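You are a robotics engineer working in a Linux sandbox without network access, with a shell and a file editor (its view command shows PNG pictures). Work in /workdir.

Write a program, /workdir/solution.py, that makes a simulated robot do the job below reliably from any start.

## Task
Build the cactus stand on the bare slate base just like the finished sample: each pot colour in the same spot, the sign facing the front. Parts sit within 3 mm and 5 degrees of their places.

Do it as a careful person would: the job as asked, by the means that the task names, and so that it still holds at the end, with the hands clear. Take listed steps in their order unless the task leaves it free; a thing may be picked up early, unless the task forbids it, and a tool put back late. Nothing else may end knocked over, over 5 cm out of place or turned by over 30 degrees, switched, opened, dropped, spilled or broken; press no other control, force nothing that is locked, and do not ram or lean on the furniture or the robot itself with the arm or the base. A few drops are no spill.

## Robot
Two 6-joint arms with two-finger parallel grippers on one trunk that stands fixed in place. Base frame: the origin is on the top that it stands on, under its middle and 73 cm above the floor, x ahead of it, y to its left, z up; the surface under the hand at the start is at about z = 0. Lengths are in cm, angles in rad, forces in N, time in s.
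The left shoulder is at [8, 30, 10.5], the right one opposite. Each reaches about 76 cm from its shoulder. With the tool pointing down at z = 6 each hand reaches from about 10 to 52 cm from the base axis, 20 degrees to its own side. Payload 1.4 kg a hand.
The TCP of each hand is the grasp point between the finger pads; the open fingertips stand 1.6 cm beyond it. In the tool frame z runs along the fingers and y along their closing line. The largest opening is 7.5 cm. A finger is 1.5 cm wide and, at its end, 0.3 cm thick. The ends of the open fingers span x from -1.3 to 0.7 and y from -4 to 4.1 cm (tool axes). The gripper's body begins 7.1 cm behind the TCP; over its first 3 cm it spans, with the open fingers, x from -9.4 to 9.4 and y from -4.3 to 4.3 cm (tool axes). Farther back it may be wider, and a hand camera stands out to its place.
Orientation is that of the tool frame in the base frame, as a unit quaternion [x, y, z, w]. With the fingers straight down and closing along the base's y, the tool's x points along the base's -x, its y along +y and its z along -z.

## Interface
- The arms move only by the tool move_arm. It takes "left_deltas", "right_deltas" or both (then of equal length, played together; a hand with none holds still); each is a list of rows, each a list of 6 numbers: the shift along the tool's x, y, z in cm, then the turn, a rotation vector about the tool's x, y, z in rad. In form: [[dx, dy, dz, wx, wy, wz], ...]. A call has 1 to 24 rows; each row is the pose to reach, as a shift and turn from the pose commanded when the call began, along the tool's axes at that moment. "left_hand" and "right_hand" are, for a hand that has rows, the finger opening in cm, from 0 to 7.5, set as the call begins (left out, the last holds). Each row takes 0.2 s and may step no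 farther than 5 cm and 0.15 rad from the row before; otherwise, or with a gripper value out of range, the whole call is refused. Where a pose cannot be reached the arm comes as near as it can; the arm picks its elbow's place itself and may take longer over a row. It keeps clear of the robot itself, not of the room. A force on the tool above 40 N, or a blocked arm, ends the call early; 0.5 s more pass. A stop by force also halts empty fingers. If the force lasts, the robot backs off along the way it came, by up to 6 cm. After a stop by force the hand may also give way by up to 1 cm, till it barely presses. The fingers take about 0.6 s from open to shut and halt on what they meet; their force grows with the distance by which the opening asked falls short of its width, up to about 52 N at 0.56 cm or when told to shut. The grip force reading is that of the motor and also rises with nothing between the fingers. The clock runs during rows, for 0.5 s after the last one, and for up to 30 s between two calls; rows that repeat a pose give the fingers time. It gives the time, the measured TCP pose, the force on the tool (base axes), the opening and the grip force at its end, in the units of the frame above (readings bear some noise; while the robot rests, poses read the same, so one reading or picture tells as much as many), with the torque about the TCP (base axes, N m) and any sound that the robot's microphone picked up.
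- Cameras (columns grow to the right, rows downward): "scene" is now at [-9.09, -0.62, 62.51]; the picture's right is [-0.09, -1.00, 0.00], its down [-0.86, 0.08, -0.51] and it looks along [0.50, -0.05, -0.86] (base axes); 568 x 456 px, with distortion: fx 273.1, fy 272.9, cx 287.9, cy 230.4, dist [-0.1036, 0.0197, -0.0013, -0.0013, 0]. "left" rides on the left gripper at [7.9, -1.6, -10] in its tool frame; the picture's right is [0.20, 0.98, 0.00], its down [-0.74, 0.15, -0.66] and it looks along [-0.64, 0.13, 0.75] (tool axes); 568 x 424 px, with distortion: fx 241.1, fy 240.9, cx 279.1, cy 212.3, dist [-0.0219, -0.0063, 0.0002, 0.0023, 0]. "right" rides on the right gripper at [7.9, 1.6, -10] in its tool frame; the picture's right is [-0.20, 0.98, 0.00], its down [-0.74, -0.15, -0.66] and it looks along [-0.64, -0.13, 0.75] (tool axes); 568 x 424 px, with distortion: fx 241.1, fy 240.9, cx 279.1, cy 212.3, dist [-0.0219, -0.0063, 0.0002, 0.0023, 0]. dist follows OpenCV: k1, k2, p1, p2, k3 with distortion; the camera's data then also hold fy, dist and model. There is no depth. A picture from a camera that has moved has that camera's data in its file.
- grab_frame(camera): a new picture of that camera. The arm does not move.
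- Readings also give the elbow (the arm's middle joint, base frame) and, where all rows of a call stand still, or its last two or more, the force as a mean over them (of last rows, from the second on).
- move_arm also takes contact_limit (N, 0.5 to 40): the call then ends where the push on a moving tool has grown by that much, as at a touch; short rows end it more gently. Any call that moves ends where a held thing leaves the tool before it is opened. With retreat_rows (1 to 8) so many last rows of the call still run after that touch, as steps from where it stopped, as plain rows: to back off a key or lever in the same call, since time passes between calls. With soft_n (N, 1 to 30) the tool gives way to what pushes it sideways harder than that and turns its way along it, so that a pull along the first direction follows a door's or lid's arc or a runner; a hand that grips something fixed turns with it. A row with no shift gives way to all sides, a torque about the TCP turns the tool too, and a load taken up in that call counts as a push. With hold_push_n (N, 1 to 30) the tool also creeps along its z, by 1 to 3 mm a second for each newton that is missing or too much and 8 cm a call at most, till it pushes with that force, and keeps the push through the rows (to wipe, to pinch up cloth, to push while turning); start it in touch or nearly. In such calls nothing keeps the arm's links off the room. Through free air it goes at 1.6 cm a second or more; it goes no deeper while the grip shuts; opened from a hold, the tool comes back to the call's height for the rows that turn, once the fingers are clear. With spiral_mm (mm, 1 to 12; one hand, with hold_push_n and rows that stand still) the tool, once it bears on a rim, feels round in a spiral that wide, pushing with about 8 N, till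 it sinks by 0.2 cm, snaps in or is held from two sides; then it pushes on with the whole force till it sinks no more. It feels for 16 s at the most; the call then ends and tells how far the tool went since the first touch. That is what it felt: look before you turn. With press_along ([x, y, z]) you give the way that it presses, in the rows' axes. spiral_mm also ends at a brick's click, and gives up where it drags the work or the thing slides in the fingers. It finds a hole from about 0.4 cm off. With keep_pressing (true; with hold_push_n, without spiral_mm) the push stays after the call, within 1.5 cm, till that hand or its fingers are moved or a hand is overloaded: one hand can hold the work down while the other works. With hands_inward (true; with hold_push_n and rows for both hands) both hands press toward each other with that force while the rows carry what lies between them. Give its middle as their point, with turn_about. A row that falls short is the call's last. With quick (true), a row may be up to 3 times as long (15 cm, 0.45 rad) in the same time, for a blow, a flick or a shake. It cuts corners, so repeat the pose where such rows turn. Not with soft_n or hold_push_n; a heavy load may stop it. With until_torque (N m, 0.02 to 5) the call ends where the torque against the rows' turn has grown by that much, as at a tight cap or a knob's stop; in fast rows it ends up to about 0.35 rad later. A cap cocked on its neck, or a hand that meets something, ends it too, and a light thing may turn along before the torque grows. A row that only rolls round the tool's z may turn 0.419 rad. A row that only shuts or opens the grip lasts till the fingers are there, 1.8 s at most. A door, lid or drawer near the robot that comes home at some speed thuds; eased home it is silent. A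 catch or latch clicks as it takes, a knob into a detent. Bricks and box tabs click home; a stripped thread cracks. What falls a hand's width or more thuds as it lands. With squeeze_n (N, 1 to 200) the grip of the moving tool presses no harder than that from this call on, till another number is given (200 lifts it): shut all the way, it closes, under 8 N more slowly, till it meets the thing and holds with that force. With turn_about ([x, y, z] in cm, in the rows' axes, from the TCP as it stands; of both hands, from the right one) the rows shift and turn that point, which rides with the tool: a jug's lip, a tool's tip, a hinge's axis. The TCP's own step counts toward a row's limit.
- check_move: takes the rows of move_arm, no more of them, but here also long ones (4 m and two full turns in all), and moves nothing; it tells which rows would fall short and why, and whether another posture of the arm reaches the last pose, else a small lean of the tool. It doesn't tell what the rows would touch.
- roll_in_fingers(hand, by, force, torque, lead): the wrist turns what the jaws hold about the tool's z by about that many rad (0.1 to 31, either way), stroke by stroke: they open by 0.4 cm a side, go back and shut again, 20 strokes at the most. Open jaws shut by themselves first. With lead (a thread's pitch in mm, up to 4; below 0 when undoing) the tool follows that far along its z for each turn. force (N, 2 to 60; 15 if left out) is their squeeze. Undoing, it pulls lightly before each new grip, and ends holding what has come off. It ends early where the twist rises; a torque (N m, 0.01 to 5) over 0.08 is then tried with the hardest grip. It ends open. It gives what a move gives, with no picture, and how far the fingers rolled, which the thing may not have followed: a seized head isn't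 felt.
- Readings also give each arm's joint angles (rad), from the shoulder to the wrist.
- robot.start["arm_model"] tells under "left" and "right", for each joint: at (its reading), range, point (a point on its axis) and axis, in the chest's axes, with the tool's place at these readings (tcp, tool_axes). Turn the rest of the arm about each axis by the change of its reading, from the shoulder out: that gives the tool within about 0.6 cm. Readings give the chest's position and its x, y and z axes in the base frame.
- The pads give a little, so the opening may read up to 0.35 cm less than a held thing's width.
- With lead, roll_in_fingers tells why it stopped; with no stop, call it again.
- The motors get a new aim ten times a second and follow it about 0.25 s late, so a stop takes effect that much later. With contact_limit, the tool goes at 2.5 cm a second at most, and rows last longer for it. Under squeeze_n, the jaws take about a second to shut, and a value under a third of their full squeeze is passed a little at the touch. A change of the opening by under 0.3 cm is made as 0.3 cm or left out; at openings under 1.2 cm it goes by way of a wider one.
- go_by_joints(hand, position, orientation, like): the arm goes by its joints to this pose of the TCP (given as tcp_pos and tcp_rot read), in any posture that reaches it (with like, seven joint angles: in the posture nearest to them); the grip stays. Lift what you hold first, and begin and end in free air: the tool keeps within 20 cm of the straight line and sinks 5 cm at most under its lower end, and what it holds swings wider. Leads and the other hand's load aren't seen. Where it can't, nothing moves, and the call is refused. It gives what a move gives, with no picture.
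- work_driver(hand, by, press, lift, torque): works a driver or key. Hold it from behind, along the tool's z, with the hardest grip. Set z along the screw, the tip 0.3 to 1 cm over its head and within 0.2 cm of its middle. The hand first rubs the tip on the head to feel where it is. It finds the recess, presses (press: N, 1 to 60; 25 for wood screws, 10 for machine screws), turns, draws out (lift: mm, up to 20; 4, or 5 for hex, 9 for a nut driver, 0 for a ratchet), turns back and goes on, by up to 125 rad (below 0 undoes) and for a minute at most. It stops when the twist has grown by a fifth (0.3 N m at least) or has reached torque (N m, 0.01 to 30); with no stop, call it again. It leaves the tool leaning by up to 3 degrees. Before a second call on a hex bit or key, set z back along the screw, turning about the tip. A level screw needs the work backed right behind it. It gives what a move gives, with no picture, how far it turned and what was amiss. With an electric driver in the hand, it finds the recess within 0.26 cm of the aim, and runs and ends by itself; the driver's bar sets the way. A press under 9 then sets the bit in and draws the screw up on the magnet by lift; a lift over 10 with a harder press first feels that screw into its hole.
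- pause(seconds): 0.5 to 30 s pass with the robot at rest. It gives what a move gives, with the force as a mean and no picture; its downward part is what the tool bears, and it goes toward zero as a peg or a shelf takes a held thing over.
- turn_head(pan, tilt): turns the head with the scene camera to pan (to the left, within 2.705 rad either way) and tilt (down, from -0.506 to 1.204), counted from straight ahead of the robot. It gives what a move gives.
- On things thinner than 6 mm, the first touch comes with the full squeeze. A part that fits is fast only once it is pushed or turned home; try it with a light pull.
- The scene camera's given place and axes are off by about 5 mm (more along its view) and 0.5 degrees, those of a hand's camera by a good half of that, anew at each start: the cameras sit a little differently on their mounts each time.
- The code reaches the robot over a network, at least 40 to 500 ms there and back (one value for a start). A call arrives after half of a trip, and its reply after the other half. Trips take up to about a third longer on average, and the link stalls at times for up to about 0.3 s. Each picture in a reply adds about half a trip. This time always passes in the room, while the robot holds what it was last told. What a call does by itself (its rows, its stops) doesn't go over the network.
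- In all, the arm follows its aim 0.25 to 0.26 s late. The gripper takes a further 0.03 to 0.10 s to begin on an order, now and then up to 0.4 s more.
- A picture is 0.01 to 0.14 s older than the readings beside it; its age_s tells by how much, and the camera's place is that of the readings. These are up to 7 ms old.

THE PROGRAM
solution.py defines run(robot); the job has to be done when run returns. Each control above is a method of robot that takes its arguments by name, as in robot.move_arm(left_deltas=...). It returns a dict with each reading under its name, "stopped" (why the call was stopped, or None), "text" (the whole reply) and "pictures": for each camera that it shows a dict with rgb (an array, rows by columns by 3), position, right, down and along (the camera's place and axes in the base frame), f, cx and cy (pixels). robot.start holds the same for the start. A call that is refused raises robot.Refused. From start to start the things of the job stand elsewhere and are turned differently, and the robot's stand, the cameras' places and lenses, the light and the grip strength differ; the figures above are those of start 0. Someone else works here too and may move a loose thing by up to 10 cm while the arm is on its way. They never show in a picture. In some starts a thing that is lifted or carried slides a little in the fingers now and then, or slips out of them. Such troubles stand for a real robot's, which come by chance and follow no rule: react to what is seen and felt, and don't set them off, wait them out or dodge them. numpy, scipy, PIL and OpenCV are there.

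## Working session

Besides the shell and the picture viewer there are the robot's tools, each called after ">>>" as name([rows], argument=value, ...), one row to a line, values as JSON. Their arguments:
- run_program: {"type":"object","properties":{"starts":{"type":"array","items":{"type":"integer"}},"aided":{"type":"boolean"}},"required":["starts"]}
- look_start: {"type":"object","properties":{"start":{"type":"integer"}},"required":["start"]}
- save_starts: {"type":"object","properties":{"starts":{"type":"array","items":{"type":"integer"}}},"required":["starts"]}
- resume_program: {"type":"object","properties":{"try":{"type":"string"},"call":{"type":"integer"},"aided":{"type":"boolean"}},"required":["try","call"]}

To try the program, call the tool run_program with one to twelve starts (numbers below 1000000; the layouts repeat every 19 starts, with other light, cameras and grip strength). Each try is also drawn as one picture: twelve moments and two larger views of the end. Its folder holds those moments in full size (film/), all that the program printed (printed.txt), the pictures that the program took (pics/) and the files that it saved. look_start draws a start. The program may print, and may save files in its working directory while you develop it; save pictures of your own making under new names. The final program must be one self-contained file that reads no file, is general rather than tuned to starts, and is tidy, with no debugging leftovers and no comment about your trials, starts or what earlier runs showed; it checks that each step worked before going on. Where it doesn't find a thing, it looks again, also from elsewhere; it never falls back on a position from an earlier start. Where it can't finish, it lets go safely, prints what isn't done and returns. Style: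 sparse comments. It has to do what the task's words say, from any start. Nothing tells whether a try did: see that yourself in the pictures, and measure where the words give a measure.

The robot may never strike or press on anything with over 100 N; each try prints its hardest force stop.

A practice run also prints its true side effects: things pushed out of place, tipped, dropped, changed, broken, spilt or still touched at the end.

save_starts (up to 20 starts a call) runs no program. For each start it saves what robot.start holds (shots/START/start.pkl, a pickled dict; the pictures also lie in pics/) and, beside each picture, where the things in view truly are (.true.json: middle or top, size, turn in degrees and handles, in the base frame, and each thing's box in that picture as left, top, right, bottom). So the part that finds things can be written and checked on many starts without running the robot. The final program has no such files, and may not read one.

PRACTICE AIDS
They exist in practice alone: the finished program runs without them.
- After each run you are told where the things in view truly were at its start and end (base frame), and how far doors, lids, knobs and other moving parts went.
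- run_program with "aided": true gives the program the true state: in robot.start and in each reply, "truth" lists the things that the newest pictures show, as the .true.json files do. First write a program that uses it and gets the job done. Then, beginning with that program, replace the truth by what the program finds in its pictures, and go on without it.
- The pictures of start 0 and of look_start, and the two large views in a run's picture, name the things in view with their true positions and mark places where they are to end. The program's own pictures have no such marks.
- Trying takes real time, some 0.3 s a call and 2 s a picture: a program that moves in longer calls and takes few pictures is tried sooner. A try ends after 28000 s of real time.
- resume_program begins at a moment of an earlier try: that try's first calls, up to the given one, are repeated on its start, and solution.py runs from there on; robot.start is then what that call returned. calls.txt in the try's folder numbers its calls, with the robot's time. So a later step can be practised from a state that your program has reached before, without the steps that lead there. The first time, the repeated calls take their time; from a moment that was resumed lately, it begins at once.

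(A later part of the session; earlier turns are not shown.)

>>> run_program(starts=[216,218,219,220,221,222,223,224,225,226,227,228])

```text
start 216: the program ran to its end; ended at 956 s after 707 calls; force stops 0; side effects: none; picture: runs/045_start216/film.png
truly, at the start (base frame, cm): bare slate base middle [30.6, -9.1, 0.8], turned -85.0 degrees; stepped side panel middle [44.8, 9.5, 7.2], turned -90.0 degrees; stepped side panel middle [44.8, 4.5, 7.2], turned -90.0 degrees; plant shelf board middle [13.9, 6.2, 0.4], turned 106.0 degrees; plant shelf board middle [23.7, 12.3, 0.4], turned -72.0 degrees; plant shelf board middle [44.6, 14.5, 0.4], turned 11.0 degrees; red-potted cactus middle [13.9, -16.7, 1.5], turned -63.0 degrees; pink-potted cactus middle [17.9, -23.9, 2.3], turned -74.0 degrees; yellow-potted cactus middle [26.2, -26.3, 1.7], turned -76.0 degrees; blue-potted cactus middle [26.0, -32.1, 1.5], turned -62.0 degrees; black-potted cactus middle [40.1, -22.4, 2.3], turned -63.0 degrees; white-potted cactus middle [33.8, -22.2, 2.0], turned -79.0 degrees; little shop sign middle [41.5, -7.5, 1.7], turned -90.0 degrees; white eaves frame middle [42.3, 25.5, 0.4], turned -90.0 degrees; gold finial middle [41.6, 35.5, 1.3], turned 90.0 degrees; finished sample stand middle [48.6, -35.6, 7.5], turned -126.0 degrees
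truly, at the end (base frame, cm): bare slate base middle [30.6, -9.0, 0.8], turned -85.0 degrees; stepped side panel middle [30.7, -3.2, 7.5], turned -85.0 degrees; stepped side panel middle [31.8, -14.7, 7.5], turned -85.0 degrees; plant shelf board middle [33.7, -8.7, 8.8], turned 95.0 degrees; plant shelf board middle [30.5, -9.0, 6.4], turned -85.0 degrees; plant shelf board middle [27.3, -9.3, 4.0], turned -85.0 degrees; red-potted cactus middle [30.7, -11.5, 7.8], turned -73.0 degrees; pink-potted cactus middle [33.4, -6.4, 11.0], turned -6.0 degrees; yellow-potted cactus middle [27.5, -11.8, 5.6], turned -54.0 degrees; blue-potted cactus middle [27.1, -7.0, 5.4], turned -28.0 degrees; black-potted cactus middle [33.8, -11.2, 11.0], turned -70.0 degrees; white-potted cactus middle [30.3, -6.7, 8.3], turned -89.0 degrees; little shop sign middle [36.0, -8.5, 13.6], turned -85.0 degrees; brick plinth middle [29.5, 42.0, 1.0], turned -90.0 degrees; green cactus kit middle [24.3, -43.0, 0.9], turned -88.0 degrees; brown mailer left lid wing middle [28.3, -60.5, 0.2], turned to 0.0 degrees (shut 90.0, open 0.0)
truly, parts that move: brown mailer left lid wing turns from 90 (shut) to 0 (open) degrees: 0 at the start, 0 to 0 on the way, 0 at the end; brown mailer left back ear turns from 90 (shut) to 0 (open) degrees: 0 at the start, 0 to 0 on the way, 0 at the end
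The stand is built.
wall 1970 cpu 207 {'go_by_joints': (2, 6), 'check_move': (160, 227), 'move_arm': (346, 881), 'turn_head': (3, 7), 'grab_frame': (196, 419)}

start 218: the program ran to its end; ended at 982 s after 728 calls; force stops 0; side effects: none; picture: runs/045_start218/film.png
truly, at the start (base frame, cm): bare slate base middle [29.5, -7.9, 0.8], turned -81.0 degrees; stepped side panel middle [44.8, 9.5, 7.2], turned -90.0 degrees; stepped side panel middle [44.8, 4.5, 7.2], turned -90.0 degrees; plant shelf board middle [13.4, 10.2, 0.4], turned -111.0 degrees; plant shelf board middle [24.0, 11.1, 0.4], turned -63.0 degrees; plant shelf board middle [13.9, -14.9, 0.4], turned 146.0 degrees; red-potted cactus middle [20.0, -23.1, 1.5], turned 122.0 degrees; pink-potted cactus middle [19.5, -31.6, 2.3], turned -64.0 degrees; yellow-potted cactus middle [27.0, -19.3, 1.7], turned -56.0 degrees; blue-potted cactus middle [36.9, -27.8, 1.5], turned -81.0 degrees; black-potted cactus middle [35.9, -23.6, 2.3], turned -62.0 degrees; white-potted cactus middle [27.5, -34.5, 2.0], turned -29.0 degrees; little shop sign middle [41.5, -7.5, 1.7], turned -90.0 degrees; white eaves frame middle [42.3, 25.5, 0.4], turned -90.0 degrees; gold finial middle [41.6, 35.5, 1.3], turned 90.0 degrees; finished sample stand middle [49.2, -32.7, 7.5], turned -71.0 degrees
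truly, at the end (base frame, cm): bare slate base middle [29.5, -7.9, 0.8], turned -81.0 degrees; stepped side panel middle [29.2, -2.1, 7.5], turned -81.0 degrees; stepped side panel middle [31.0, -13.5, 7.5], turned -81.0 degrees; plant shelf board middle [26.2, -8.4, 4.0], turned -81.0 degrees; plant shelf board middle [29.3, -7.9, 6.4], turned -81.0 degrees; plant shelf board middle [32.5, -7.4, 8.8], turned 99.0 degrees; red-potted cactus middle [29.7, -10.3, 7.8], turned 133.0 degrees; pink-potted cactus middle [32.1, -5.1, 11.0], turned -129.0 degrees; yellow-potted cactus middle [26.5, -10.8, 5.6], turned -37.0 degrees; blue-potted cactus middle [25.8, -6.0, 5.4], turned -76.0 degrees; black-potted cactus middle [32.8, -9.8, 11.0], turned -67.0 degrees; white-potted cactus middle [28.9, -5.5, 8.3], turned 13.0 degrees; little shop sign middle [34.8, -7.1, 13.6], turned -81.0 degrees; green cactus kit middle [24.3, -43.0, 0.9], turned -88.0 degrees; orange crate kit middle [32.3, -43.0, 0.9], turned -88.0 degrees; brown mailer left lid wing middle [28.3, -60.5, 0.2], turned to 0.0 degrees (shut 90.0, open 0.0)
truly, parts that move: brown mailer left lid wing turns from 90 (shut) to 0 (open) degrees: 0 at the start, 0 to 0 on the way, 0 at the end; brown mailer left inner wall turns from 90 (shut) to 0 (open) degrees: 0 at the start, 0 to 0 on the way, 0 at the end; brown mailer left wall top turns from 90 (shut) to 0 (open) degrees: 0 at the start, 0 to 0 on the way, 0 at the end
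The stand is built.
wall 1942 cpu 228 {'go_by_joints': (2, 9), 'check_move': (165, 215), 'move_arm': (353, 864), 'turn_head': (4, 6), 'grab_frame': (204, 391)}

start 219: the program ran to its end; ended at 713 s after 625 calls; force stops 0; side effects: none; picture: runs/045_start219/film.png
truly, at the start (base frame, cm): bare slate base middle [29.6, -8.3, 0.8], turned -84.0 degrees; stepped side panel middle [44.8, 9.5, 7.2], turned -90.0 degrees; stepped side panel middle [44.8, 4.5, 7.2], turned -90.0 degrees; plant shelf board middle [10.5, -14.9, 0.4], turned 119.0 degrees; plant shelf board middle [13.8, -2.3, 0.4], turned -3.0 degrees; plant shelf board middle [24.1, 8.6, 0.4], turned 79.0 degrees; red-potted cactus middle [24.2, -22.6, 1.5], turned 85.0 degrees; pink-potted cactus middle [18.0, -17.5, 2.3], turned -78.0 degrees; yellow-potted cactus middle [29.2, -19.7, 1.7], turned -74.0 degrees; blue-potted cactus middle [32.5, -31.0, 1.5], turned -100.0 degrees; black-potted cactus middle [35.0, -20.9, 2.3], turned 148.0 degrees; white-potted cactus middle [24.7, -31.4, 2.0], turned -54.0 degrees; little shop sign middle [41.5, -7.5, 1.7], turned -90.0 degrees; white eaves frame middle [42.3, 25.5, 0.4], turned -90.0 degrees; gold finial middle [41.6, 35.5, 1.3], turned 90.0 degrees; finished sample stand middle [50.8, -32.8, 7.5], turned -122.0 degrees
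truly, at the end (base frame, cm): bare slate base middle [29.6, -8.3, 0.8], turned -84.0 degrees; stepped side panel middle [29.6, -2.5, 7.5], turned -84.0 degrees; stepped side panel middle [30.8, -14.1, 7.5], turned -84.0 degrees; plant shelf board middle [26.3, -8.7, 4.0], turned 96.0 degrees; plant shelf board middle [32.6, -8.1, 8.8], turned -84.0 degrees; plant shelf board middle [29.5, -8.4, 6.4], turned 96.0 degrees; red-potted cactus middle [29.6, -10.7, 7.8], turned 88.0 degrees; pink-potted cactus middle [32.4, -5.7, 11.0], turned -90.0 degrees; yellow-potted cactus middle [26.5, -11.1, 5.6], turned -93.0 degrees; blue-potted cactus middle [26.0, -6.3, 5.4], turned -92.0 degrees; black-potted cactus middle [32.8, -10.4, 11.0], turned 138.0 degrees; white-potted cactus middle [29.2, -6.0, 8.3], turned -11.0 degrees; little shop sign middle [35.0, -7.8, 13.6], turned -84.0 degrees; green cactus kit middle [24.3, -43.0, 0.9], turned -88.0 degrees; brick plinth middle [29.5, 42.0, 1.0], turned -90.0 degrees; orange crate kit middle [32.3, -43.0, 0.9], turned -88.0 degrees
truly, parts that move: brown mailer left lid wing turns from 90 (shut) to 0 (open) degrees: 0 at the start, 0 to 0 on the way, 0 at the end
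The stand is built.
wall 1668 cpu 170 {'go_by_joints': (2, 3), 'check_move': (153, 190), 'move_arm': (280, 769), 'turn_head': (3, 7), 'grab_frame': (187, 359)}

start 220: the program ran to its end; ended at 1080 s after 811 calls; force stops 0; side effects: none; picture: runs/045_start220/film.png
truly, at the start (base frame, cm): bare slate base middle [31.5, -10.8, 0.8], turned -84.0 degrees; stepped side panel middle [44.8, 9.5, 7.2], turned -90.0 degrees; stepped side panel middle [44.8, 4.5, 7.2], turned -90.0 degrees; plant shelf board middle [25.7, 6.2, 0.4], turned 61.0 degrees; plant shelf board middle [35.0, 9.6, 0.4], turned 94.0 degrees; plant shelf board middle [12.7, -2.7, 0.4], turned 127.0 degrees; red-potted cactus middle [12.5, -14.1, 1.5], turned 113.0 degrees; pink-potted cactus middle [14.0, -27.1, 2.3], turned -71.0 degrees; yellow-potted cactus middle [17.0, -22.7, 1.7], turned -82.0 degrees; blue-potted cactus middle [41.9, -22.9, 1.5], turned -78.0 degrees; black-potted cactus middle [43.1, -18.7, 2.3], turned -22.0 degrees; white-potted cactus middle [23.2, -30.6, 2.0], turned -6.0 degrees; little shop sign middle [41.5, -7.5, 1.7], turned -90.0 degrees; white eaves frame middle [42.3, 25.5, 0.4], turned -90.0 degrees; gold finial middle [41.6, 35.5, 1.3], turned 90.0 degrees; finished sample stand middle [46.0, -36.2, 7.5], turned -109.0 degrees
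truly, at the end (base frame, cm): bare slate base middle [31.5, -10.8, 0.8], turned -84.0 degrees; stepped side panel middle [31.5, -4.9, 7.5], turned -84.0 degrees; stepped side panel middle [32.7, -16.5, 7.5], turned -84.0 degrees; plant shelf board middle [34.5, -10.5, 8.8], turned 95.0 degrees; plant shelf board middle [28.2, -11.1, 4.0], turned 95.0 degrees; plant shelf board middle [31.4, -10.8, 6.4], turned 96.0 degrees; red-potted cactus middle [31.6, -13.3, 7.8], turned 82.0 degrees; pink-potted cactus middle [34.3, -8.1, 11.0], turned -52.0 degrees; yellow-potted cactus middle [28.4, -13.4, 5.6], turned -9.0 degrees; blue-potted cactus middle [28.0, -8.7, 5.4], turned -83.0 degrees; black-potted cactus middle [34.7, -12.9, 11.0], turned -52.0 degrees; white-potted cactus middle [31.2, -8.4, 8.3], turned 34.0 degrees; little shop sign middle [36.9, -10.3, 13.6], turned -85.0 degrees; brick plinth middle [29.5, 42.0, 1.0], turned -90.0 degrees; green cactus kit middle [24.3, -43.0, 0.9], turned -88.0 degrees; orange crate kit middle [32.3, -43.0, 0.9], turned -88.0 degrees
truly, parts that move: brown mailer left lid wing turns from 90 (shut) to 0 (open) degrees: 0 at the start, 0 to 0 on the way, 0 at the end; brown mailer left inner wall turns from 90 (shut) to 0 (open) degrees: 0 at the start, 0 to 0 on the way, 0 at the end
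Trying again: the base can't be found
The stand is built.
wall 2352 cpu 377 {'go_by_joints': (2, 4), 'check_move': (192, 246), 'move_arm': (377, 928), 'turn_head': (14, 54), 'grab_frame': (226, 406)}

start 221: the program ran to its end; ended at 841 s after 688 calls; force stops 0; side effects: none; picture: runs/045_start221/film.png
truly, at the start (base frame, cm): bare slate base middle [30.6, -10.1, 0.8], turned -91.0 degrees; stepped side panel middle [44.8, 9.5, 7.2], turned -90.0 degrees; stepped side panel middle [44.8, 4.5, 7.2], turned -90.0 degrees; plant shelf board middle [13.4, 0.7, 0.4], turned 24.0 degrees; plant shelf board middle [25.9, 11.3, 0.4], turned -75.0 degrees; plant shelf board middle [35.2, 6.8, 0.4], turned -85.0 degrees; red-potted cactus middle [10.8, -12.5, 1.5], turned -93.0 degrees; pink-potted cactus middle [16.9, -19.2, 2.3], turned -62.0 degrees; yellow-potted cactus middle [17.3, -11.0, 1.7], turned -79.0 degrees; blue-potted cactus middle [23.3, -31.5, 1.5], turned -80.0 degrees; black-potted cactus middle [42.0, -18.5, 2.3], turned -29.0 degrees; white-potted cactus middle [47.5, -17.4, 2.0], turned -74.0 degrees; little shop sign middle [41.5, -7.5, 1.7], turned -90.0 degrees; white eaves frame middle [42.3, 25.5, 0.4], turned -90.0 degrees; gold finial middle [41.6, 35.5, 1.3], turned 90.0 degrees; finished sample stand middle [48.3, -30.3, 7.5], turned -77.0 degrees
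truly, at the end (base frame, cm): bare slate base middle [30.7, -10.1, 0.8], turned -91.0 degrees; stepped side panel middle [31.3, -4.3, 7.5], turned -91.0 degrees; stepped side panel middle [31.1, -15.9, 7.5], turned -91.0 degrees; plant shelf board middle [27.3, -10.0, 4.0], turned 89.0 degrees; plant shelf board middle [33.7, -10.1, 8.8], turned -91.0 degrees; plant shelf board middle [30.5, -10.1, 6.4], turned -91.0 degrees; red-potted cactus middle [30.4, -12.5, 7.8], turned -140.0 degrees; pink-potted cactus middle [33.7, -7.8, 11.0], turned -68.0 degrees; yellow-potted cactus middle [27.2, -12.5, 5.6], turned -128.0 degrees; blue-potted cactus middle [27.3, -7.6, 5.4], turned -45.0 degrees; black-potted cactus middle [33.6, -12.6, 11.0], turned -68.0 degrees; white-potted cactus middle [30.5, -7.7, 8.3], turned -102.0 degrees; little shop sign middle [36.0, -10.1, 13.6], turned -91.0 degrees; green cactus kit middle [24.3, -43.0, 0.9], turned -88.0 degrees; orange crate kit middle [32.3, -43.0, 0.9], turned -88.0 degrees; brick plinth middle [29.5, 42.0, 1.0], turned -90.0 degrees
truly, parts that move: brown mailer left lid wing turns from 90 (shut) to 0 (open) degrees: 0 at the start, 0 to 0 on the way, 0 at the end; brown mailer left inner wall turns from 90 (shut) to 0 (open) degrees: 0 at the start, 0 to 0 on the way, 0 at the end
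low board: the board 3 isn't where it was
The stand is built.
wall 1834 cpu 201 {'go_by_joints': (2, 3), 'check_move': (165, 200), 'move_arm': (321, 814), 'turn_head': (4, 7), 'grab_frame': (196, 377)}

start 222: the program ran to its end; ended at 1259 s after 780 calls; force stops 0; side effects: none; picture: runs/045_start222/film.png
truly, at the start (base frame, cm): bare slate base middle [30.0, -14.4, 0.8], turned -92.0 degrees; stepped side panel middle [44.8, 4.5, 7.2], turned -90.0 degrees; stepped side panel middle [44.8, -0.5, 7.2], turned -90.0 degrees; plant shelf board middle [59.2, 5.5, 0.4], turned 117.0 degrees; plant shelf board middle [10.4, 1.8, 0.4], turned -102.0 degrees; plant shelf board middle [31.1, 5.9, 0.4], turned -115.0 degrees; red-potted cactus middle [17.0, -26.0, 1.5], turned 115.0 degrees; pink-potted cactus middle [17.3, -20.5, 2.3], turned -64.0 degrees; yellow-potted cactus middle [27.1, -25.0, 1.7], turned -91.0 degrees; blue-potted cactus middle [29.6, -32.5, 1.5], turned 41.0 degrees; black-potted cactus middle [33.6, -25.1, 2.3], turned -70.0 degrees; white-potted cactus middle [31.5, -38.5, 2.0], turned -29.0 degrees; little shop sign middle [41.5, -12.5, 1.7], turned -90.0 degrees; gold finial middle [41.6, 30.5, 1.3], turned 90.0 degrees; seedling trough middle [41.3, 37.3, 1.1], turned -90.0 degrees; little potting table middle [47.3, 37.3, 2.5], turned -90.0 degrees
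truly, at the end (base frame, cm): bare slate base middle [30.1, -14.4, 0.8], turned -92.0 degrees; stepped side panel middle [30.9, -8.6, 7.5], turned -92.0 degrees; stepped side panel middle [30.4, -20.2, 7.5], turned -92.0 degrees; plant shelf board middle [26.8, -14.3, 4.0], turned 87.0 degrees; plant shelf board middle [29.9, -14.4, 6.4], turned -93.0 degrees; plant shelf board middle [33.1, -14.5, 8.8], turned -93.0 degrees; red-potted cactus middle [29.8, -16.9, 7.8], turned 166.0 degrees; pink-potted cactus middle [33.2, -12.2, 11.0], turned -167.0 degrees; yellow-potted cactus middle [26.7, -16.7, 5.6], turned -86.0 degrees; blue-potted cactus middle [26.9, -11.9, 5.4], turned 45.0 degrees; black-potted cactus middle [33.0, -16.9, 11.0], turned -143.0 degrees; white-potted cactus middle [30.1, -12.1, 8.3], turned -14.0 degrees; little shop sign middle [35.4, -14.7, 13.6], turned -93.0 degrees; green cactus kit middle [24.3, -48.0, 0.9], turned -88.0 degrees; orange crate kit middle [32.3, -48.0, 0.9], turned -88.0 degrees; brick plinth middle [29.5, 37.0, 1.0], turned -90.0 degrees
truly, parts that move: brown mailer left inner wall turns from 90 (shut) to 0 (open) degrees: 0 at the start, 0 to 0 on the way, 0 at the end; brown mailer left lid wing turns from 90 (shut) to 0 (open) degrees: 0 at the start, 0 to 0 on the way, 0 at the end
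middle right pot: the pot 4 isn't where it was
The stand is built.
wall 2325 cpu 293 {'go_by_joints': (2, 9), 'check_move': (189, 295), 'move_arm': (379, 991), 'turn_head': (4, 8), 'grab_frame': (206, 445)}

start 223: the program ran to its end; ended at 1011 s after 718 calls; force stops 0; side effects: none; picture: runs/045_start223/film.png
truly, at the start (base frame, cm): bare slate base middle [27.3, -10.6, 0.8], turned -101.0 degrees; stepped side panel middle [44.8, 9.5, 7.2], turned -90.0 degrees; stepped side panel middle [44.8, 4.5, 7.2], turned -90.0 degrees; plant shelf board middle [23.7, 7.4, 0.4], turned -93.0 degrees; plant shelf board middle [33.1, 10.6, 0.4], turned -116.0 degrees; plant shelf board middle [11.1, 0.3, 0.4], turned -105.0 degrees; red-potted cactus middle [20.1, -23.0, 1.5], turned 109.0 degrees; pink-potted cactus middle [14.1, -28.3, 2.3], turned -59.0 degrees; yellow-potted cactus middle [27.8, -22.4, 1.7], turned -80.0 degrees; blue-potted cactus middle [38.6, -25.0, 1.5], turned -38.0 degrees; black-potted cactus middle [39.8, -19.6, 2.3], turned -81.0 degrees; white-potted cactus middle [40.3, -30.1, 2.0], turned -158.0 degrees; little shop sign middle [41.5, -7.5, 1.7], turned -90.0 degrees; white eaves frame middle [42.3, 25.5, 0.4], turned -90.0 degrees; gold finial middle [41.6, 35.5, 1.3], turned 90.0 degrees; glazed roof middle [27.3, 26.0, 3.2], turned -90.0 degrees
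truly, at the end (base frame, cm): bare slate base middle [27.3, -10.6, 0.8], turned -101.0 degrees; stepped side panel middle [29.0, -5.0, 7.5], turned -101.0 degrees; stepped side panel middle [26.8, -16.4, 7.5], turned -101.0 degrees; plant shelf board middle [30.3, -11.2, 8.8], turned -101.0 degrees; plant shelf board middle [27.2, -10.6, 6.4], turned -101.0 degrees; plant shelf board middle [24.0, -10.0, 4.0], turned -101.0 degrees; red-potted cactus middle [26.7, -13.0, 7.8], turned 112.0 degrees; pink-potted cactus middle [30.8, -8.8, 11.0], turned -61.0 degrees; yellow-potted cactus middle [23.6, -12.4, 5.6], turned -140.0 degrees; blue-potted cactus middle [24.5, -7.7, 5.4], turned -57.0 degrees; black-potted cactus middle [29.9, -13.6, 11.0], turned -110.0 degrees; white-potted cactus middle [27.7, -8.3, 8.3], turned -169.0 degrees; little shop sign middle [32.6, -11.6, 13.6], turned -101.0 degrees; green cactus kit middle [24.3, -43.0, 0.9], turned -88.0 degrees; orange crate kit middle [32.3, -43.0, 0.9], turned -88.0 degrees; brown mailer left lid wing middle [28.3, -60.5, 0.2], turned to 0.0 degrees (shut 90.0, open 0.0)
truly, parts that move: brown mailer left lid wing turns from 90 (shut) to 0 (open) degrees: 0 at the start, 0 to 0 on the way, 0 at the end; brown mailer left inner wall turns from 90 (shut) to 0 (open) degrees: 0 at the start, 0 to 0 on the way, 0 at the end
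middle left pot: the pot 9 isn't where it was
The stand is built.
wall 2092 cpu 285 {'go_by_joints': (2, 4), 'check_move': (169, 239), 'move_arm': (336, 867), 'turn_head': (4, 8), 'grab_frame': (207, 424)}

start 224: the program ran to its end; ended at 1136 s after 865 calls; force stops 0; side effects: none; picture: runs/045_start224/film.png
truly, at the start (base frame, cm): bare slate base middle [31.7, -9.1, 0.8], turned -89.0 degrees; stepped side panel middle [44.8, 9.5, 7.2], turned -90.0 degrees; stepped side panel middle [44.8, 4.5, 7.2], turned -90.0 degrees; plant shelf board middle [21.9, 11.8, 0.4], turned 106.0 degrees; plant shelf board middle [12.6, -12.1, 0.4], turned 159.0 degrees; plant shelf board middle [31.5, 7.2, 0.4], turned -85.0 degrees; red-potted cactus middle [19.1, -23.7, 1.5], turned 19.0 degrees; pink-potted cactus middle [12.3, -19.7, 2.3], turned -104.0 degrees; yellow-potted cactus middle [28.4, -20.5, 1.7], turned -92.0 degrees; blue-potted cactus middle [27.3, -28.2, 1.5], turned -44.0 degrees; black-potted cactus middle [34.0, -20.6, 2.3], turned -73.0 degrees; white-potted cactus middle [41.1, -22.2, 2.0], turned -162.0 degrees; little shop sign middle [41.5, -7.5, 1.7], turned -90.0 degrees; white eaves frame middle [42.3, 25.5, 0.4], turned -90.0 degrees; gold finial middle [41.6, 35.5, 1.3], turned 90.0 degrees; finished sample stand middle [49.8, -35.4, 7.5], turned -97.0 degrees
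truly, at the end (base frame, cm): bare slate base middle [31.7, -9.1, 0.8], turned -89.0 degrees; stepped side panel middle [32.2, -3.3, 7.5], turned -89.0 degrees; stepped side panel middle [32.3, -14.9, 7.5], turned -89.0 degrees; plant shelf board middle [31.5, -9.1, 6.4], turned 91.0 degrees; plant shelf board middle [34.7, -9.1, 8.8], turned 90.0 degrees; plant shelf board middle [28.3, -9.2, 4.0], turned -90.0 degrees; red-potted cactus middle [31.4, -11.6, 7.8], turned 57.0 degrees; pink-potted cactus middle [34.6, -6.7, 11.0], turned -150.0 degrees; yellow-potted cactus middle [28.2, -11.6, 5.6], turned -112.0 degrees; blue-potted cactus middle [28.2, -6.8, 5.4], turned -30.0 degrees; black-potted cactus middle [34.6, -11.5, 11.0], turned -78.0 degrees; white-potted cactus middle [31.4, -6.8, 8.3], turned -171.0 degrees; little shop sign middle [37.0, -9.1, 13.6], turned -90.0 degrees; green cactus kit middle [24.3, -43.0, 0.9], turned -88.0 degrees; orange crate kit middle [32.3, -43.0, 0.9], turned -88.0 degrees; brick plinth middle [29.5, 42.0, 1.0], turned -90.0 degrees
truly, parts that move: brown mailer left lid wing turns from 90 (shut) to 0 (open) degrees: 0 at the start, 0 to 0 on the way, 0 at the end
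middle board: the board 2 isn't where it was
The stand is built.
wall 2201 cpu 235 {'go_by_joints': (2, 6), 'check_move': (175, 222), 'move_arm': (448, 1055), 'turn_head': (4, 6), 'grab_frame': (236, 463)}

start 225: the program ran to its end; ended at 975 s after 687 calls; force stops 0; side effects: none; picture: runs/045_start225/film.png
truly, at the start (base frame, cm): bare slate base middle [29.0, -16.0, 0.8], turned -99.0 degrees; stepped side panel middle [44.8, 4.5, 7.2], turned -90.0 degrees; stepped side panel middle [44.8, -0.5, 7.2], turned -90.0 degrees; plant shelf board middle [12.5, 2.6, 0.4], turned -66.0 degrees; plant shelf board middle [23.2, 4.3, 0.4], turned -98.0 degrees; plant shelf board middle [36.1, 4.4, 0.4], turned -90.0 degrees; red-potted cactus middle [13.4, -16.8, 1.5], turned -145.0 degrees; yellow-potted cactus middle [17.3, -23.2, 1.7], turned -51.0 degrees; blue-potted cactus middle [27.5, -33.9, 1.5], turned -74.0 degrees; black-potted cactus middle [33.3, -29.1, 2.3], turned -49.0 degrees; white-potted cactus middle [33.4, -33.6, 2.0], turned 132.0 degrees; little shop sign middle [41.5, -12.5, 1.7], turned -90.0 degrees; gold finial middle [41.6, 30.5, 1.3], turned 90.0 degrees; seedling trough middle [41.3, 37.3, 1.1], turned -90.0 degrees; little potting table middle [47.3, 37.3, 2.5], turned -90.0 degrees; white eaves frame middle [42.3, 20.5, 0.4], turned -90.0 degrees
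truly, at the end (base frame, cm): bare slate base middle [29.0, -16.0, 0.8], turned -99.0 degrees; stepped side panel middle [30.5, -10.4, 7.5], turned -99.0 degrees; stepped side panel middle [28.6, -21.8, 7.5], turned -99.0 degrees; plant shelf board middle [32.0, -16.5, 8.8], turned -99.0 degrees; plant shelf board middle [28.8, -16.0, 6.4], turned -99.0 degrees; plant shelf board middle [25.7, -15.5, 4.0], turned -99.0 degrees; red-potted cactus middle [28.4, -18.3, 7.8], turned -179.0 degrees; pink-potted cactus middle [32.3, -14.1, 11.0], turned -65.0 degrees; yellow-potted cactus middle [25.2, -17.8, 5.6], turned -9.0 degrees; blue-potted cactus middle [26.0, -13.1, 5.4], turned -53.0 degrees; black-potted cactus middle [31.5, -18.9, 11.0], turned -61.0 degrees; white-potted cactus middle [29.1, -13.6, 8.3], turned 131.0 degrees; little shop sign middle [34.3, -16.8, 13.6], turned -99.0 degrees; green cactus kit middle [24.3, -48.0, 0.9], turned -88.0 degrees; orange crate kit middle [32.3, -48.0, 0.9], turned -88.0 degrees; brick plinth middle [29.5, 37.0, 1.0], turned -90.0 degrees
truly, parts that move: brown mailer left back ear turns from 90 (shut) to 0 (open) degrees: 0 at the start, 0 to 0 on the way, 0 at the end; brown mailer left lid wing turns from 90 (shut) to 0 (open) degrees: 0 at the start, 0 to 0 on the way, 0 at the end; brown mailer left inner wall turns from 90 (shut) to 0 (open) degrees: 0 at the start, 0 to 0 on the way, 0 at the end
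The stand is built.
wall 1834 cpu 178 {'go_by_joints': (2, 4), 'check_move': (164, 228), 'move_arm': (328, 824), 'turn_head': (3, 9), 'grab_frame': (190, 389)}

start 226: the program ran to its end; ended at 1324 s after 798 calls; force stops 0; side effects: none; picture: runs/045_start226/film.png
truly, at the start (base frame, cm): bare slate base middle [27.8, -20.9, 0.8], turned -94.0 degrees; stepped side panel middle [44.8, -0.5, 7.2], turned -90.0 degrees; stepped side panel middle [44.8, -5.5, 7.2], turned -90.0 degrees; plant shelf board middle [9.9, 0.0, 0.4], turned 109.0 degrees; plant shelf board middle [26.8, 0.5, 0.4], turned -114.0 degrees; plant shelf board middle [34.4, -1.9, 0.4], turned -87.0 degrees; red-potted cactus middle [15.7, -25.6, 1.5], turned -109.0 degrees; yellow-potted cactus middle [26.9, -33.9, 1.7], turned -88.0 degrees; blue-potted cactus middle [33.2, -38.6, 1.5], turned 2.0 degrees; black-potted cactus middle [33.7, -32.9, 2.3], turned -49.0 degrees; white-potted cactus middle [30.3, -43.3, 2.0], turned -33.0 degrees; little shop sign middle [41.5, -17.5, 1.7], turned -90.0 degrees; seedling trough middle [41.3, 32.3, 1.1], turned -90.0 degrees; little potting table middle [47.3, 32.3, 2.5], turned -90.0 degrees; gold finial middle [41.6, 25.5, 1.3], turned 90.0 degrees; finished sample stand middle [46.8, -34.1, 7.5], turned -82.0 degrees
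truly, at the end (base frame, cm): bare slate base middle [27.8, -20.9, 0.8], turned -94.0 degrees; stepped side panel middle [28.7, -15.1, 7.5], turned -94.0 degrees; stepped side panel middle [28.1, -26.7, 7.5], turned -94.0 degrees; plant shelf board middle [24.4, -20.7, 4.0], turned 87.0 degrees; plant shelf board middle [30.8, -21.1, 8.8], turned -93.0 degrees; plant shelf board middle [27.6, -20.9, 6.4], turned -93.0 degrees; red-potted cactus middle [27.4, -23.2, 7.8], turned -51.0 degrees; pink-potted cactus middle [30.9, -18.7, 11.0], turned -74.0 degrees; yellow-potted cactus middle [24.2, -23.1, 5.6], turned -61.0 degrees; blue-potted cactus middle [24.5, -18.3, 5.4], turned 14.0 degrees; black-potted cactus middle [30.6, -23.5, 11.0], turned -66.0 degrees; white-potted cactus middle [27.7, -18.4, 8.3], turned -7.0 degrees; little shop sign middle [33.2, -21.2, 13.6], turned -93.0 degrees; green cactus kit middle [24.3, -53.0, 0.9], turned -88.0 degrees; orange crate kit middle [32.3, -53.0, 0.9], turned -88.0 degrees; teal-tubbed agave middle [41.3, 40.5, 2.3], turned -90.0 degrees
truly, parts that move: brown mailer left inner wall turns from 90 (shut) to 0 (open) degrees: 0 at the start, 0 to 0 on the way, 0 at the end; brown mailer left back ear turns from 90 (shut) to 0 (open) degrees: 0 at the start, 0 to 0 on the way, 0 at the end
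The stand is built.
wall 2629 cpu 386 {'go_by_joints': (2, 5), 'check_move': (186, 330), 'move_arm': (378, 1040), 'turn_head': (9, 31), 'grab_frame': (223, 489)}

start 227: the program ran to its end; ended at 1110 s after 745 calls; force stops 0; side effects: none; picture: runs/045_start227/film.png
truly, at the start (base frame, cm): bare slate base middle [30.3, -8.9, 0.8], turned -88.0 degrees; stepped side panel middle [44.8, 9.5, 7.2], turned -90.0 degrees; stepped side panel middle [44.8, 4.5, 7.2], turned -90.0 degrees; plant shelf board middle [20.3, 12.1, 0.4], turned 40.0 degrees; plant shelf board middle [12.5, -2.0, 0.4], turned -123.0 degrees; plant shelf board middle [32.5, 8.1, 0.4], turned -98.0 degrees; red-potted cactus middle [22.9, -27.6, 1.5], turned -56.0 degrees; pink-potted cactus middle [13.8, -19.9, 2.3], turned -94.0 degrees; yellow-potted cactus middle [23.3, -23.0, 1.7], turned -146.0 degrees; blue-potted cactus middle [22.8, -31.9, 1.5], turned -94.0 degrees; black-potted cactus middle [20.4, -16.9, 2.3], turned 47.0 degrees; white-potted cactus middle [33.5, -29.7, 2.0], turned -49.0 degrees; little shop sign middle [41.5, -7.5, 1.7], turned -90.0 degrees; white eaves frame middle [42.3, 25.5, 0.4], turned -90.0 degrees; finished sample stand middle [46.1, -25.6, 7.5], turned -83.0 degrees; gold finial middle [41.6, 35.5, 1.3], turned 90.0 degrees
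truly, at the end (base frame, cm): bare slate base middle [30.3, -8.9, 0.8], turned -88.0 degrees; stepped side panel middle [30.7, -3.1, 7.5], turned -88.0 degrees; stepped side panel middle [31.1, -14.6, 7.5], turned -88.0 degrees; plant shelf board middle [33.3, -8.8, 8.8], turned 92.0 degrees; plant shelf board middle [30.1, -8.9, 6.4], turned -88.0 degrees; plant shelf board middle [26.9, -9.0, 4.0], turned -88.0 degrees; red-potted cactus middle [30.2, -11.3, 7.8], turned -121.0 degrees; pink-potted cactus middle [33.2, -6.4, 11.0], turned 142.0 degrees; yellow-potted cactus middle [27.0, -11.5, 5.6], turned -143.0 degrees; blue-potted cactus middle [26.8, -6.6, 5.4], turned -53.0 degrees; black-potted cactus middle [33.4, -11.2, 11.0], turned 32.0 degrees; white-potted cactus middle [30.1, -6.5, 8.3], turned -45.0 degrees; little shop sign middle [35.7, -8.7, 13.6], turned -88.0 degrees; brick plinth middle [29.5, 42.0, 1.0], turned -90.0 degrees; green cactus kit middle [24.3, -43.0, 0.9], turned -88.0 degrees; orange crate kit middle [32.3, -43.0, 0.9], turned -88.0 degrees
truly, parts that move: brown mailer left lid wing turns from 90 (shut) to 0 (open) degrees: 0 at the start, 0 to 0 on the way, 0 at the end; brown mailer left inner wall turns from 90 (shut) to 0 (open) degrees: 0 at the start, 0 to 0 on the way, 0 at the end
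top left pot: the pot 10 isn't where it was
The stand is built.
wall 2048 cpu 216 {'go_by_joints': (2, 5), 'check_move': (170, 243), 'move_arm': (363, 912), 'turn_head': (4, 5), 'grab_frame': (206, 426)}

start 228: the program ran to its end; ended at 847 s after 692 calls; force stops 0; side effects: none; picture: runs/045_start228/film.png
truly, at the start (base frame, cm): bare slate base middle [25.5, -10.6, 0.8], turned -88.0 degrees; stepped side panel middle [44.8, 9.5, 7.2], turned -90.0 degrees; stepped side panel middle [44.8, 4.5, 7.2], turned -90.0 degrees; plant shelf board middle [8.3, -7.2, 0.4], turned 98.0 degrees; plant shelf board middle [26.4, 5.5, 0.4], turned -59.0 degrees; plant shelf board middle [34.9, 7.5, 0.4], turned -84.0 degrees; red-potted cactus middle [19.4, -23.7, 1.5], turned -116.0 degrees; pink-potted cactus middle [15.0, -17.7, 2.3], turned -87.0 degrees; yellow-potted cactus middle [28.0, -26.0, 1.7], turned -133.0 degrees; blue-potted cactus middle [30.2, -30.9, 1.5], turned -61.0 degrees; black-potted cactus middle [37.3, -18.5, 2.3], turned -165.0 degrees; white-potted cactus middle [35.6, -27.3, 2.0], turned -75.0 degrees; little shop sign middle [41.5, -7.5, 1.7], turned -90.0 degrees; white eaves frame middle [42.3, 25.5, 0.4], turned -90.0 degrees; gold finial middle [41.6, 35.5, 1.3], turned 90.0 degrees; glazed roof middle [27.3, 26.0, 3.2], turned -90.0 degrees
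truly, at the end (base frame, cm): bare slate base middle [25.5, -10.6, 0.8], turned -88.0 degrees; stepped side panel middle [25.8, -4.8, 7.5], turned -88.0 degrees; stepped side panel middle [26.3, -16.4, 7.5], turned -88.0 degrees; plant shelf board middle [22.1, -10.8, 4.0], turned 92.0 degrees; plant shelf board middle [28.5, -10.5, 8.8], turned -88.0 degrees; plant shelf board middle [25.3, -10.7, 6.4], turned -88.0 degrees; red-potted cactus middle [25.3, -13.1, 7.8], turned -100.0 degrees; pink-potted cactus middle [28.4, -8.2, 11.0], turned -100.0 degrees; yellow-potted cactus middle [22.2, -13.3, 5.6], turned -122.0 degrees; blue-potted cactus middle [22.0, -8.5, 5.4], turned -57.0 degrees; black-potted cactus middle [28.5, -12.9, 11.0], turned 156.0 degrees; white-potted cactus middle [25.1, -8.2, 8.3], turned -80.0 degrees; little shop sign middle [30.8, -10.4, 13.6], turned -88.0 degrees; green cactus kit middle [24.3, -43.0, 0.9], turned -88.0 degrees; brick plinth middle [29.5, 42.0, 1.0], turned -90.0 degrees; orange crate kit middle [32.3, -43.0, 0.9], turned -88.0 degrees
truly, parts that move: brown mailer left lid wing turns from 90 (shut) to 0 (open) degrees: 0 at the start, 0 to 0 on the way, 0 at the end
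The stand is built.
wall 1898 cpu 192 {'go_by_joints': (2, 4), 'check_move': (162, 200), 'move_arm': (332, 889), 'turn_head': (3, 5), 'grab_frame': (193, 386)}
```

```bash
cd /workdir; cat chk.py; python chk.py <<'EOF'
216 30.6 -9.0 -85 30.7 -11.5 33.4 -6.4 27.5 -11.8 27.1 -7.0 33.8 -11.2 30.3 -6.7 36.0 -8.5
218 29.5 -7.9 -81 29.7 -10.3 32.1 -5.1 26.5 -10.8 25.8 -6.0 32.8 -9.8 28.9 -5.5 34.8 -7.1
219 29.6 -8.3 -84 29.6 -10.7 32.4 -5.7 26.5 -11.1 26.0 -6.3 32.8 -10.4 29.2 -6.0 35.0 -7.8
220 31.5 -10.8 -84 31.6 -13.3 34.3 -8.1 28.4 -13.4 28.0 -8.7 34.7 -12.9 31.2 -8.4 36.9 -10.3
221 30.7 -10.1 -91 30.4 -12.5 33.7 -7.8 27.2 -12.5 27.3 -7.6 33.6 -12.6 30.5 -7.7 36.0 -10.1
222 30.1 -14.4 -92 29.8 -16.9 33.2 -12.2 26.7 -16.7 26.9 -11.9 33.0 -16.9 30.1 -12.1 35.4 -14.7
223 27.3 -10.6 -101 26.7 -13.0 30.8 -8.8 23.6 -12.4 24.5 -7.7 29.9 -13.6 27.7 -8.3 32.6 -11.6
224 31.7 -9.1 -89 31.4 -11.6 34.6 -6.7 28.2 -11.6 28.2 -6.8 34.6 -11.5 31.4 -6.8 37.0 -9.1
225 29.0 -16.0 -99 28.4 -18.3 32.3 -14.1 25.2 -17.8 26.0 -13.1 31.5 -18.9 29.1 -13.6 34.3 -16.8
226 27.8 -20.9 -94 27.4 -23.2 30.9 -18.7 24.2 -23.1 24.5 -18.3 30.6 -23.5 27.7 -18.4 33.2 -21.2
227 30.3 -8.9 -88 30.2 -11.3 33.2 -6.4 27.0 -11.5 26.8 -6.6 33.4 -11.2 30.1 -6.5 35.7 -8.7
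228 25.5 -10.6 -88 25.3 -13.1 28.4 -8.2 22.2 -13.3 22.0 -8.5 28.5 -12.9 25.1 -8.2 30.8 -10.4
EOF
head -14 runs/045_start220/log.txt | cut -c1-330; grep -n -E "STOP|SHORT|BLOCKED" runs/045*/log.txt | cut -c1-200
```

```text
import sys,numpy as np
# line: start bx by turn  then x y pairs: panelL panelR  low mid top  red pink yellow blue black white  sign
N=[(.6,5.8),(.6,-5.8),(-3.33,0),(-.13,0),(3.07,0),(-.13,-2.4),(3.07,2.4),(-3.33,-2.4),(-3.33,2.4),(3.07,-2.4),(-.13,2.4),(5.4,0)]
for l in sys.stdin:
    v=list(map(float,l.split()))
    if not v: continue
    P=np.array(v[4:]).reshape(-1,2); n=np.array(N[-len(P):])
    def off(a):
        a=np.radians(a+90); return np.linalg.norm((P-v[1:3])@np.array([[np.cos(a),-np.sin(a)],[np.sin(a),np.cos(a)]])-n,axis=1)
    print(int(v[0]),off(v[3]).round(2))
216 [0.1  0.08 0.12 0.1  0.1  0.09 0.04]
218 [0.05 0.08 0.09 0.06 0.11 0.11 0.06]
219 [0.12 0.11 0.08 0.05 0.11 0.08 0.07]
220 [0.1  0.01 0.14 0.09 0.11 0.08 0.07]
221 [0.13 0.12 0.14 0.12 0.14 0.11 0.14]
222 [0.14 0.11 0.02 0.05 0.08 0.11 0.15]
223 [0.07 0.04 0.08 0.09 0.07 0.11 0.03]
224 [0.23 0.14 0.22 0.14 0.22 0.16 0.14]
225 [0.11 0.11 0.14 0.09 0.16 0.15 0.06]
226 [0.13 0.13 0.12 0.15 0.1  0.17 0.08]
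227 [0.05 0.08 0.1  0.09 0.05 0.01 0.01]
228 [0.18 0.14 0.19 0.2  0.15 0.19 0.1 ]
0 survey  things=[('panels', 45.5, 6.5, -1), ('rack', 45.5, 6.5, -1), ('holder', 42.0, -8.0, -1), ('sign', 42.0, -8.0, -1), ('sample', 46.8, -37.2, -18), ('board 1', 35.2, 9.2, 3), ('pot 2', 44.2, -19.5, 0), ('pot 3', 23.8, -31.2, 0), ('pot 4', 42.5, -23.8, 0), ('pot 5', 14.5, -27.8, 0)]
1 survey  things=[('panels', 45.5, 6.5, -1), ('rack', 45.5, 6.5, -1), ('holder', 42.0, -8.0, -1), ('sign', 42.0, -8.0, -1), ('sample', 46.8, -37.2, -18), ('board 1', 35.2, 9.2, 3), ('pot 2', 44.2, -19.5, 0), ('pot 3', 23.8, -31.2, 0), ('pot 4', 42.5, -23.8, 0), ('pot 5', 14.5, -27.8, 0)]
2 survey  things=[('panels', 45.5, 6.5, -1), ('rack', 45.5, 6.5, -1), ('holder', 42.0, -8.0, -1), ('sign', 42.0, -8.0, -1), ('sample', 46.8, -37.2, -18), ('pot 2', 44.2, -19.5, 0), ('pot 3', 23.8, -31.2, 0), ('pot 4', 42.5, -23.8, 0), ('pot 5', 14.5, -27.8, 0), ('pot 6', 34.8, 3.2, 0)]
3 TROUBLE the base can't be found 
4 survey  things=[('panels', 45.5, 6.5, -1), ('rack', 45.5, 6.5, -1), ('holder', 42.0, -8.0, -1), ('sign', 42.0, -8.0, -1), ('sample', 46.8, -37.2, -18), ('pot 3', 23.8, -31.2, 0), ('pot 2', 44.2, -19.5, 0), ('pot 4', 42.5, -23.8, 0), ('pot 5', 14.5, -27.8, 0)]
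5 survey  things=[('panels', 45.5, 6.5, -1), ('rack', 45.5, 6.5, -1), ('holder', 42.0, -8.0, -1), ('sign', 42.0, -8.0, -1), ('sample', 46.8, -37.2, -18), ('board 7', 35.2, 9.2, 3), ('pot 2', 44.2, -19.5, 0), ('pot 3', 23.8, -31.2, 0), ('pot 4', 42.5, -23.8, 0), ('pot 5', 14.5, -27.8, 0)]
6 survey  things=[('panels', 45.5, 6.5, -1), ('rack', 45.5, 6.5, -1), ('holder', 42.0, -8.0, -1), ('sign', 42.0, -8.0, -1), ('sample', 46.8, -37.2, -18), ('base', 32.2, -11.3, 5), ('board 7', 35.2, 9.2, 3), ('pot 2', 44.2, -19.5, 0), ('pot 3', 23.8, -31.2, 0), ('pot 4', 42.5, -23.8, 0), ('pot 5', 14.5, -27.8, 0)]
7 calibrate l score=0.99
8 calibrate l score=0.99
9 calibrate l score=1.
10 calibrate l score=1.
11 calibrate l score=0.95
12 calibrate l score=0.93
13 calibrate l score=1.
runs/045_start227/log.txt:217:211 SHORT r text=right hand would fall short: row 3, 4 (row 3: the arm would meet the robot's body; short by 0.3 cm and 0.0 rad; no clear posture reaches the last pose fr
runs/045_start227/log.txt:218:212 BLOCKED 
```

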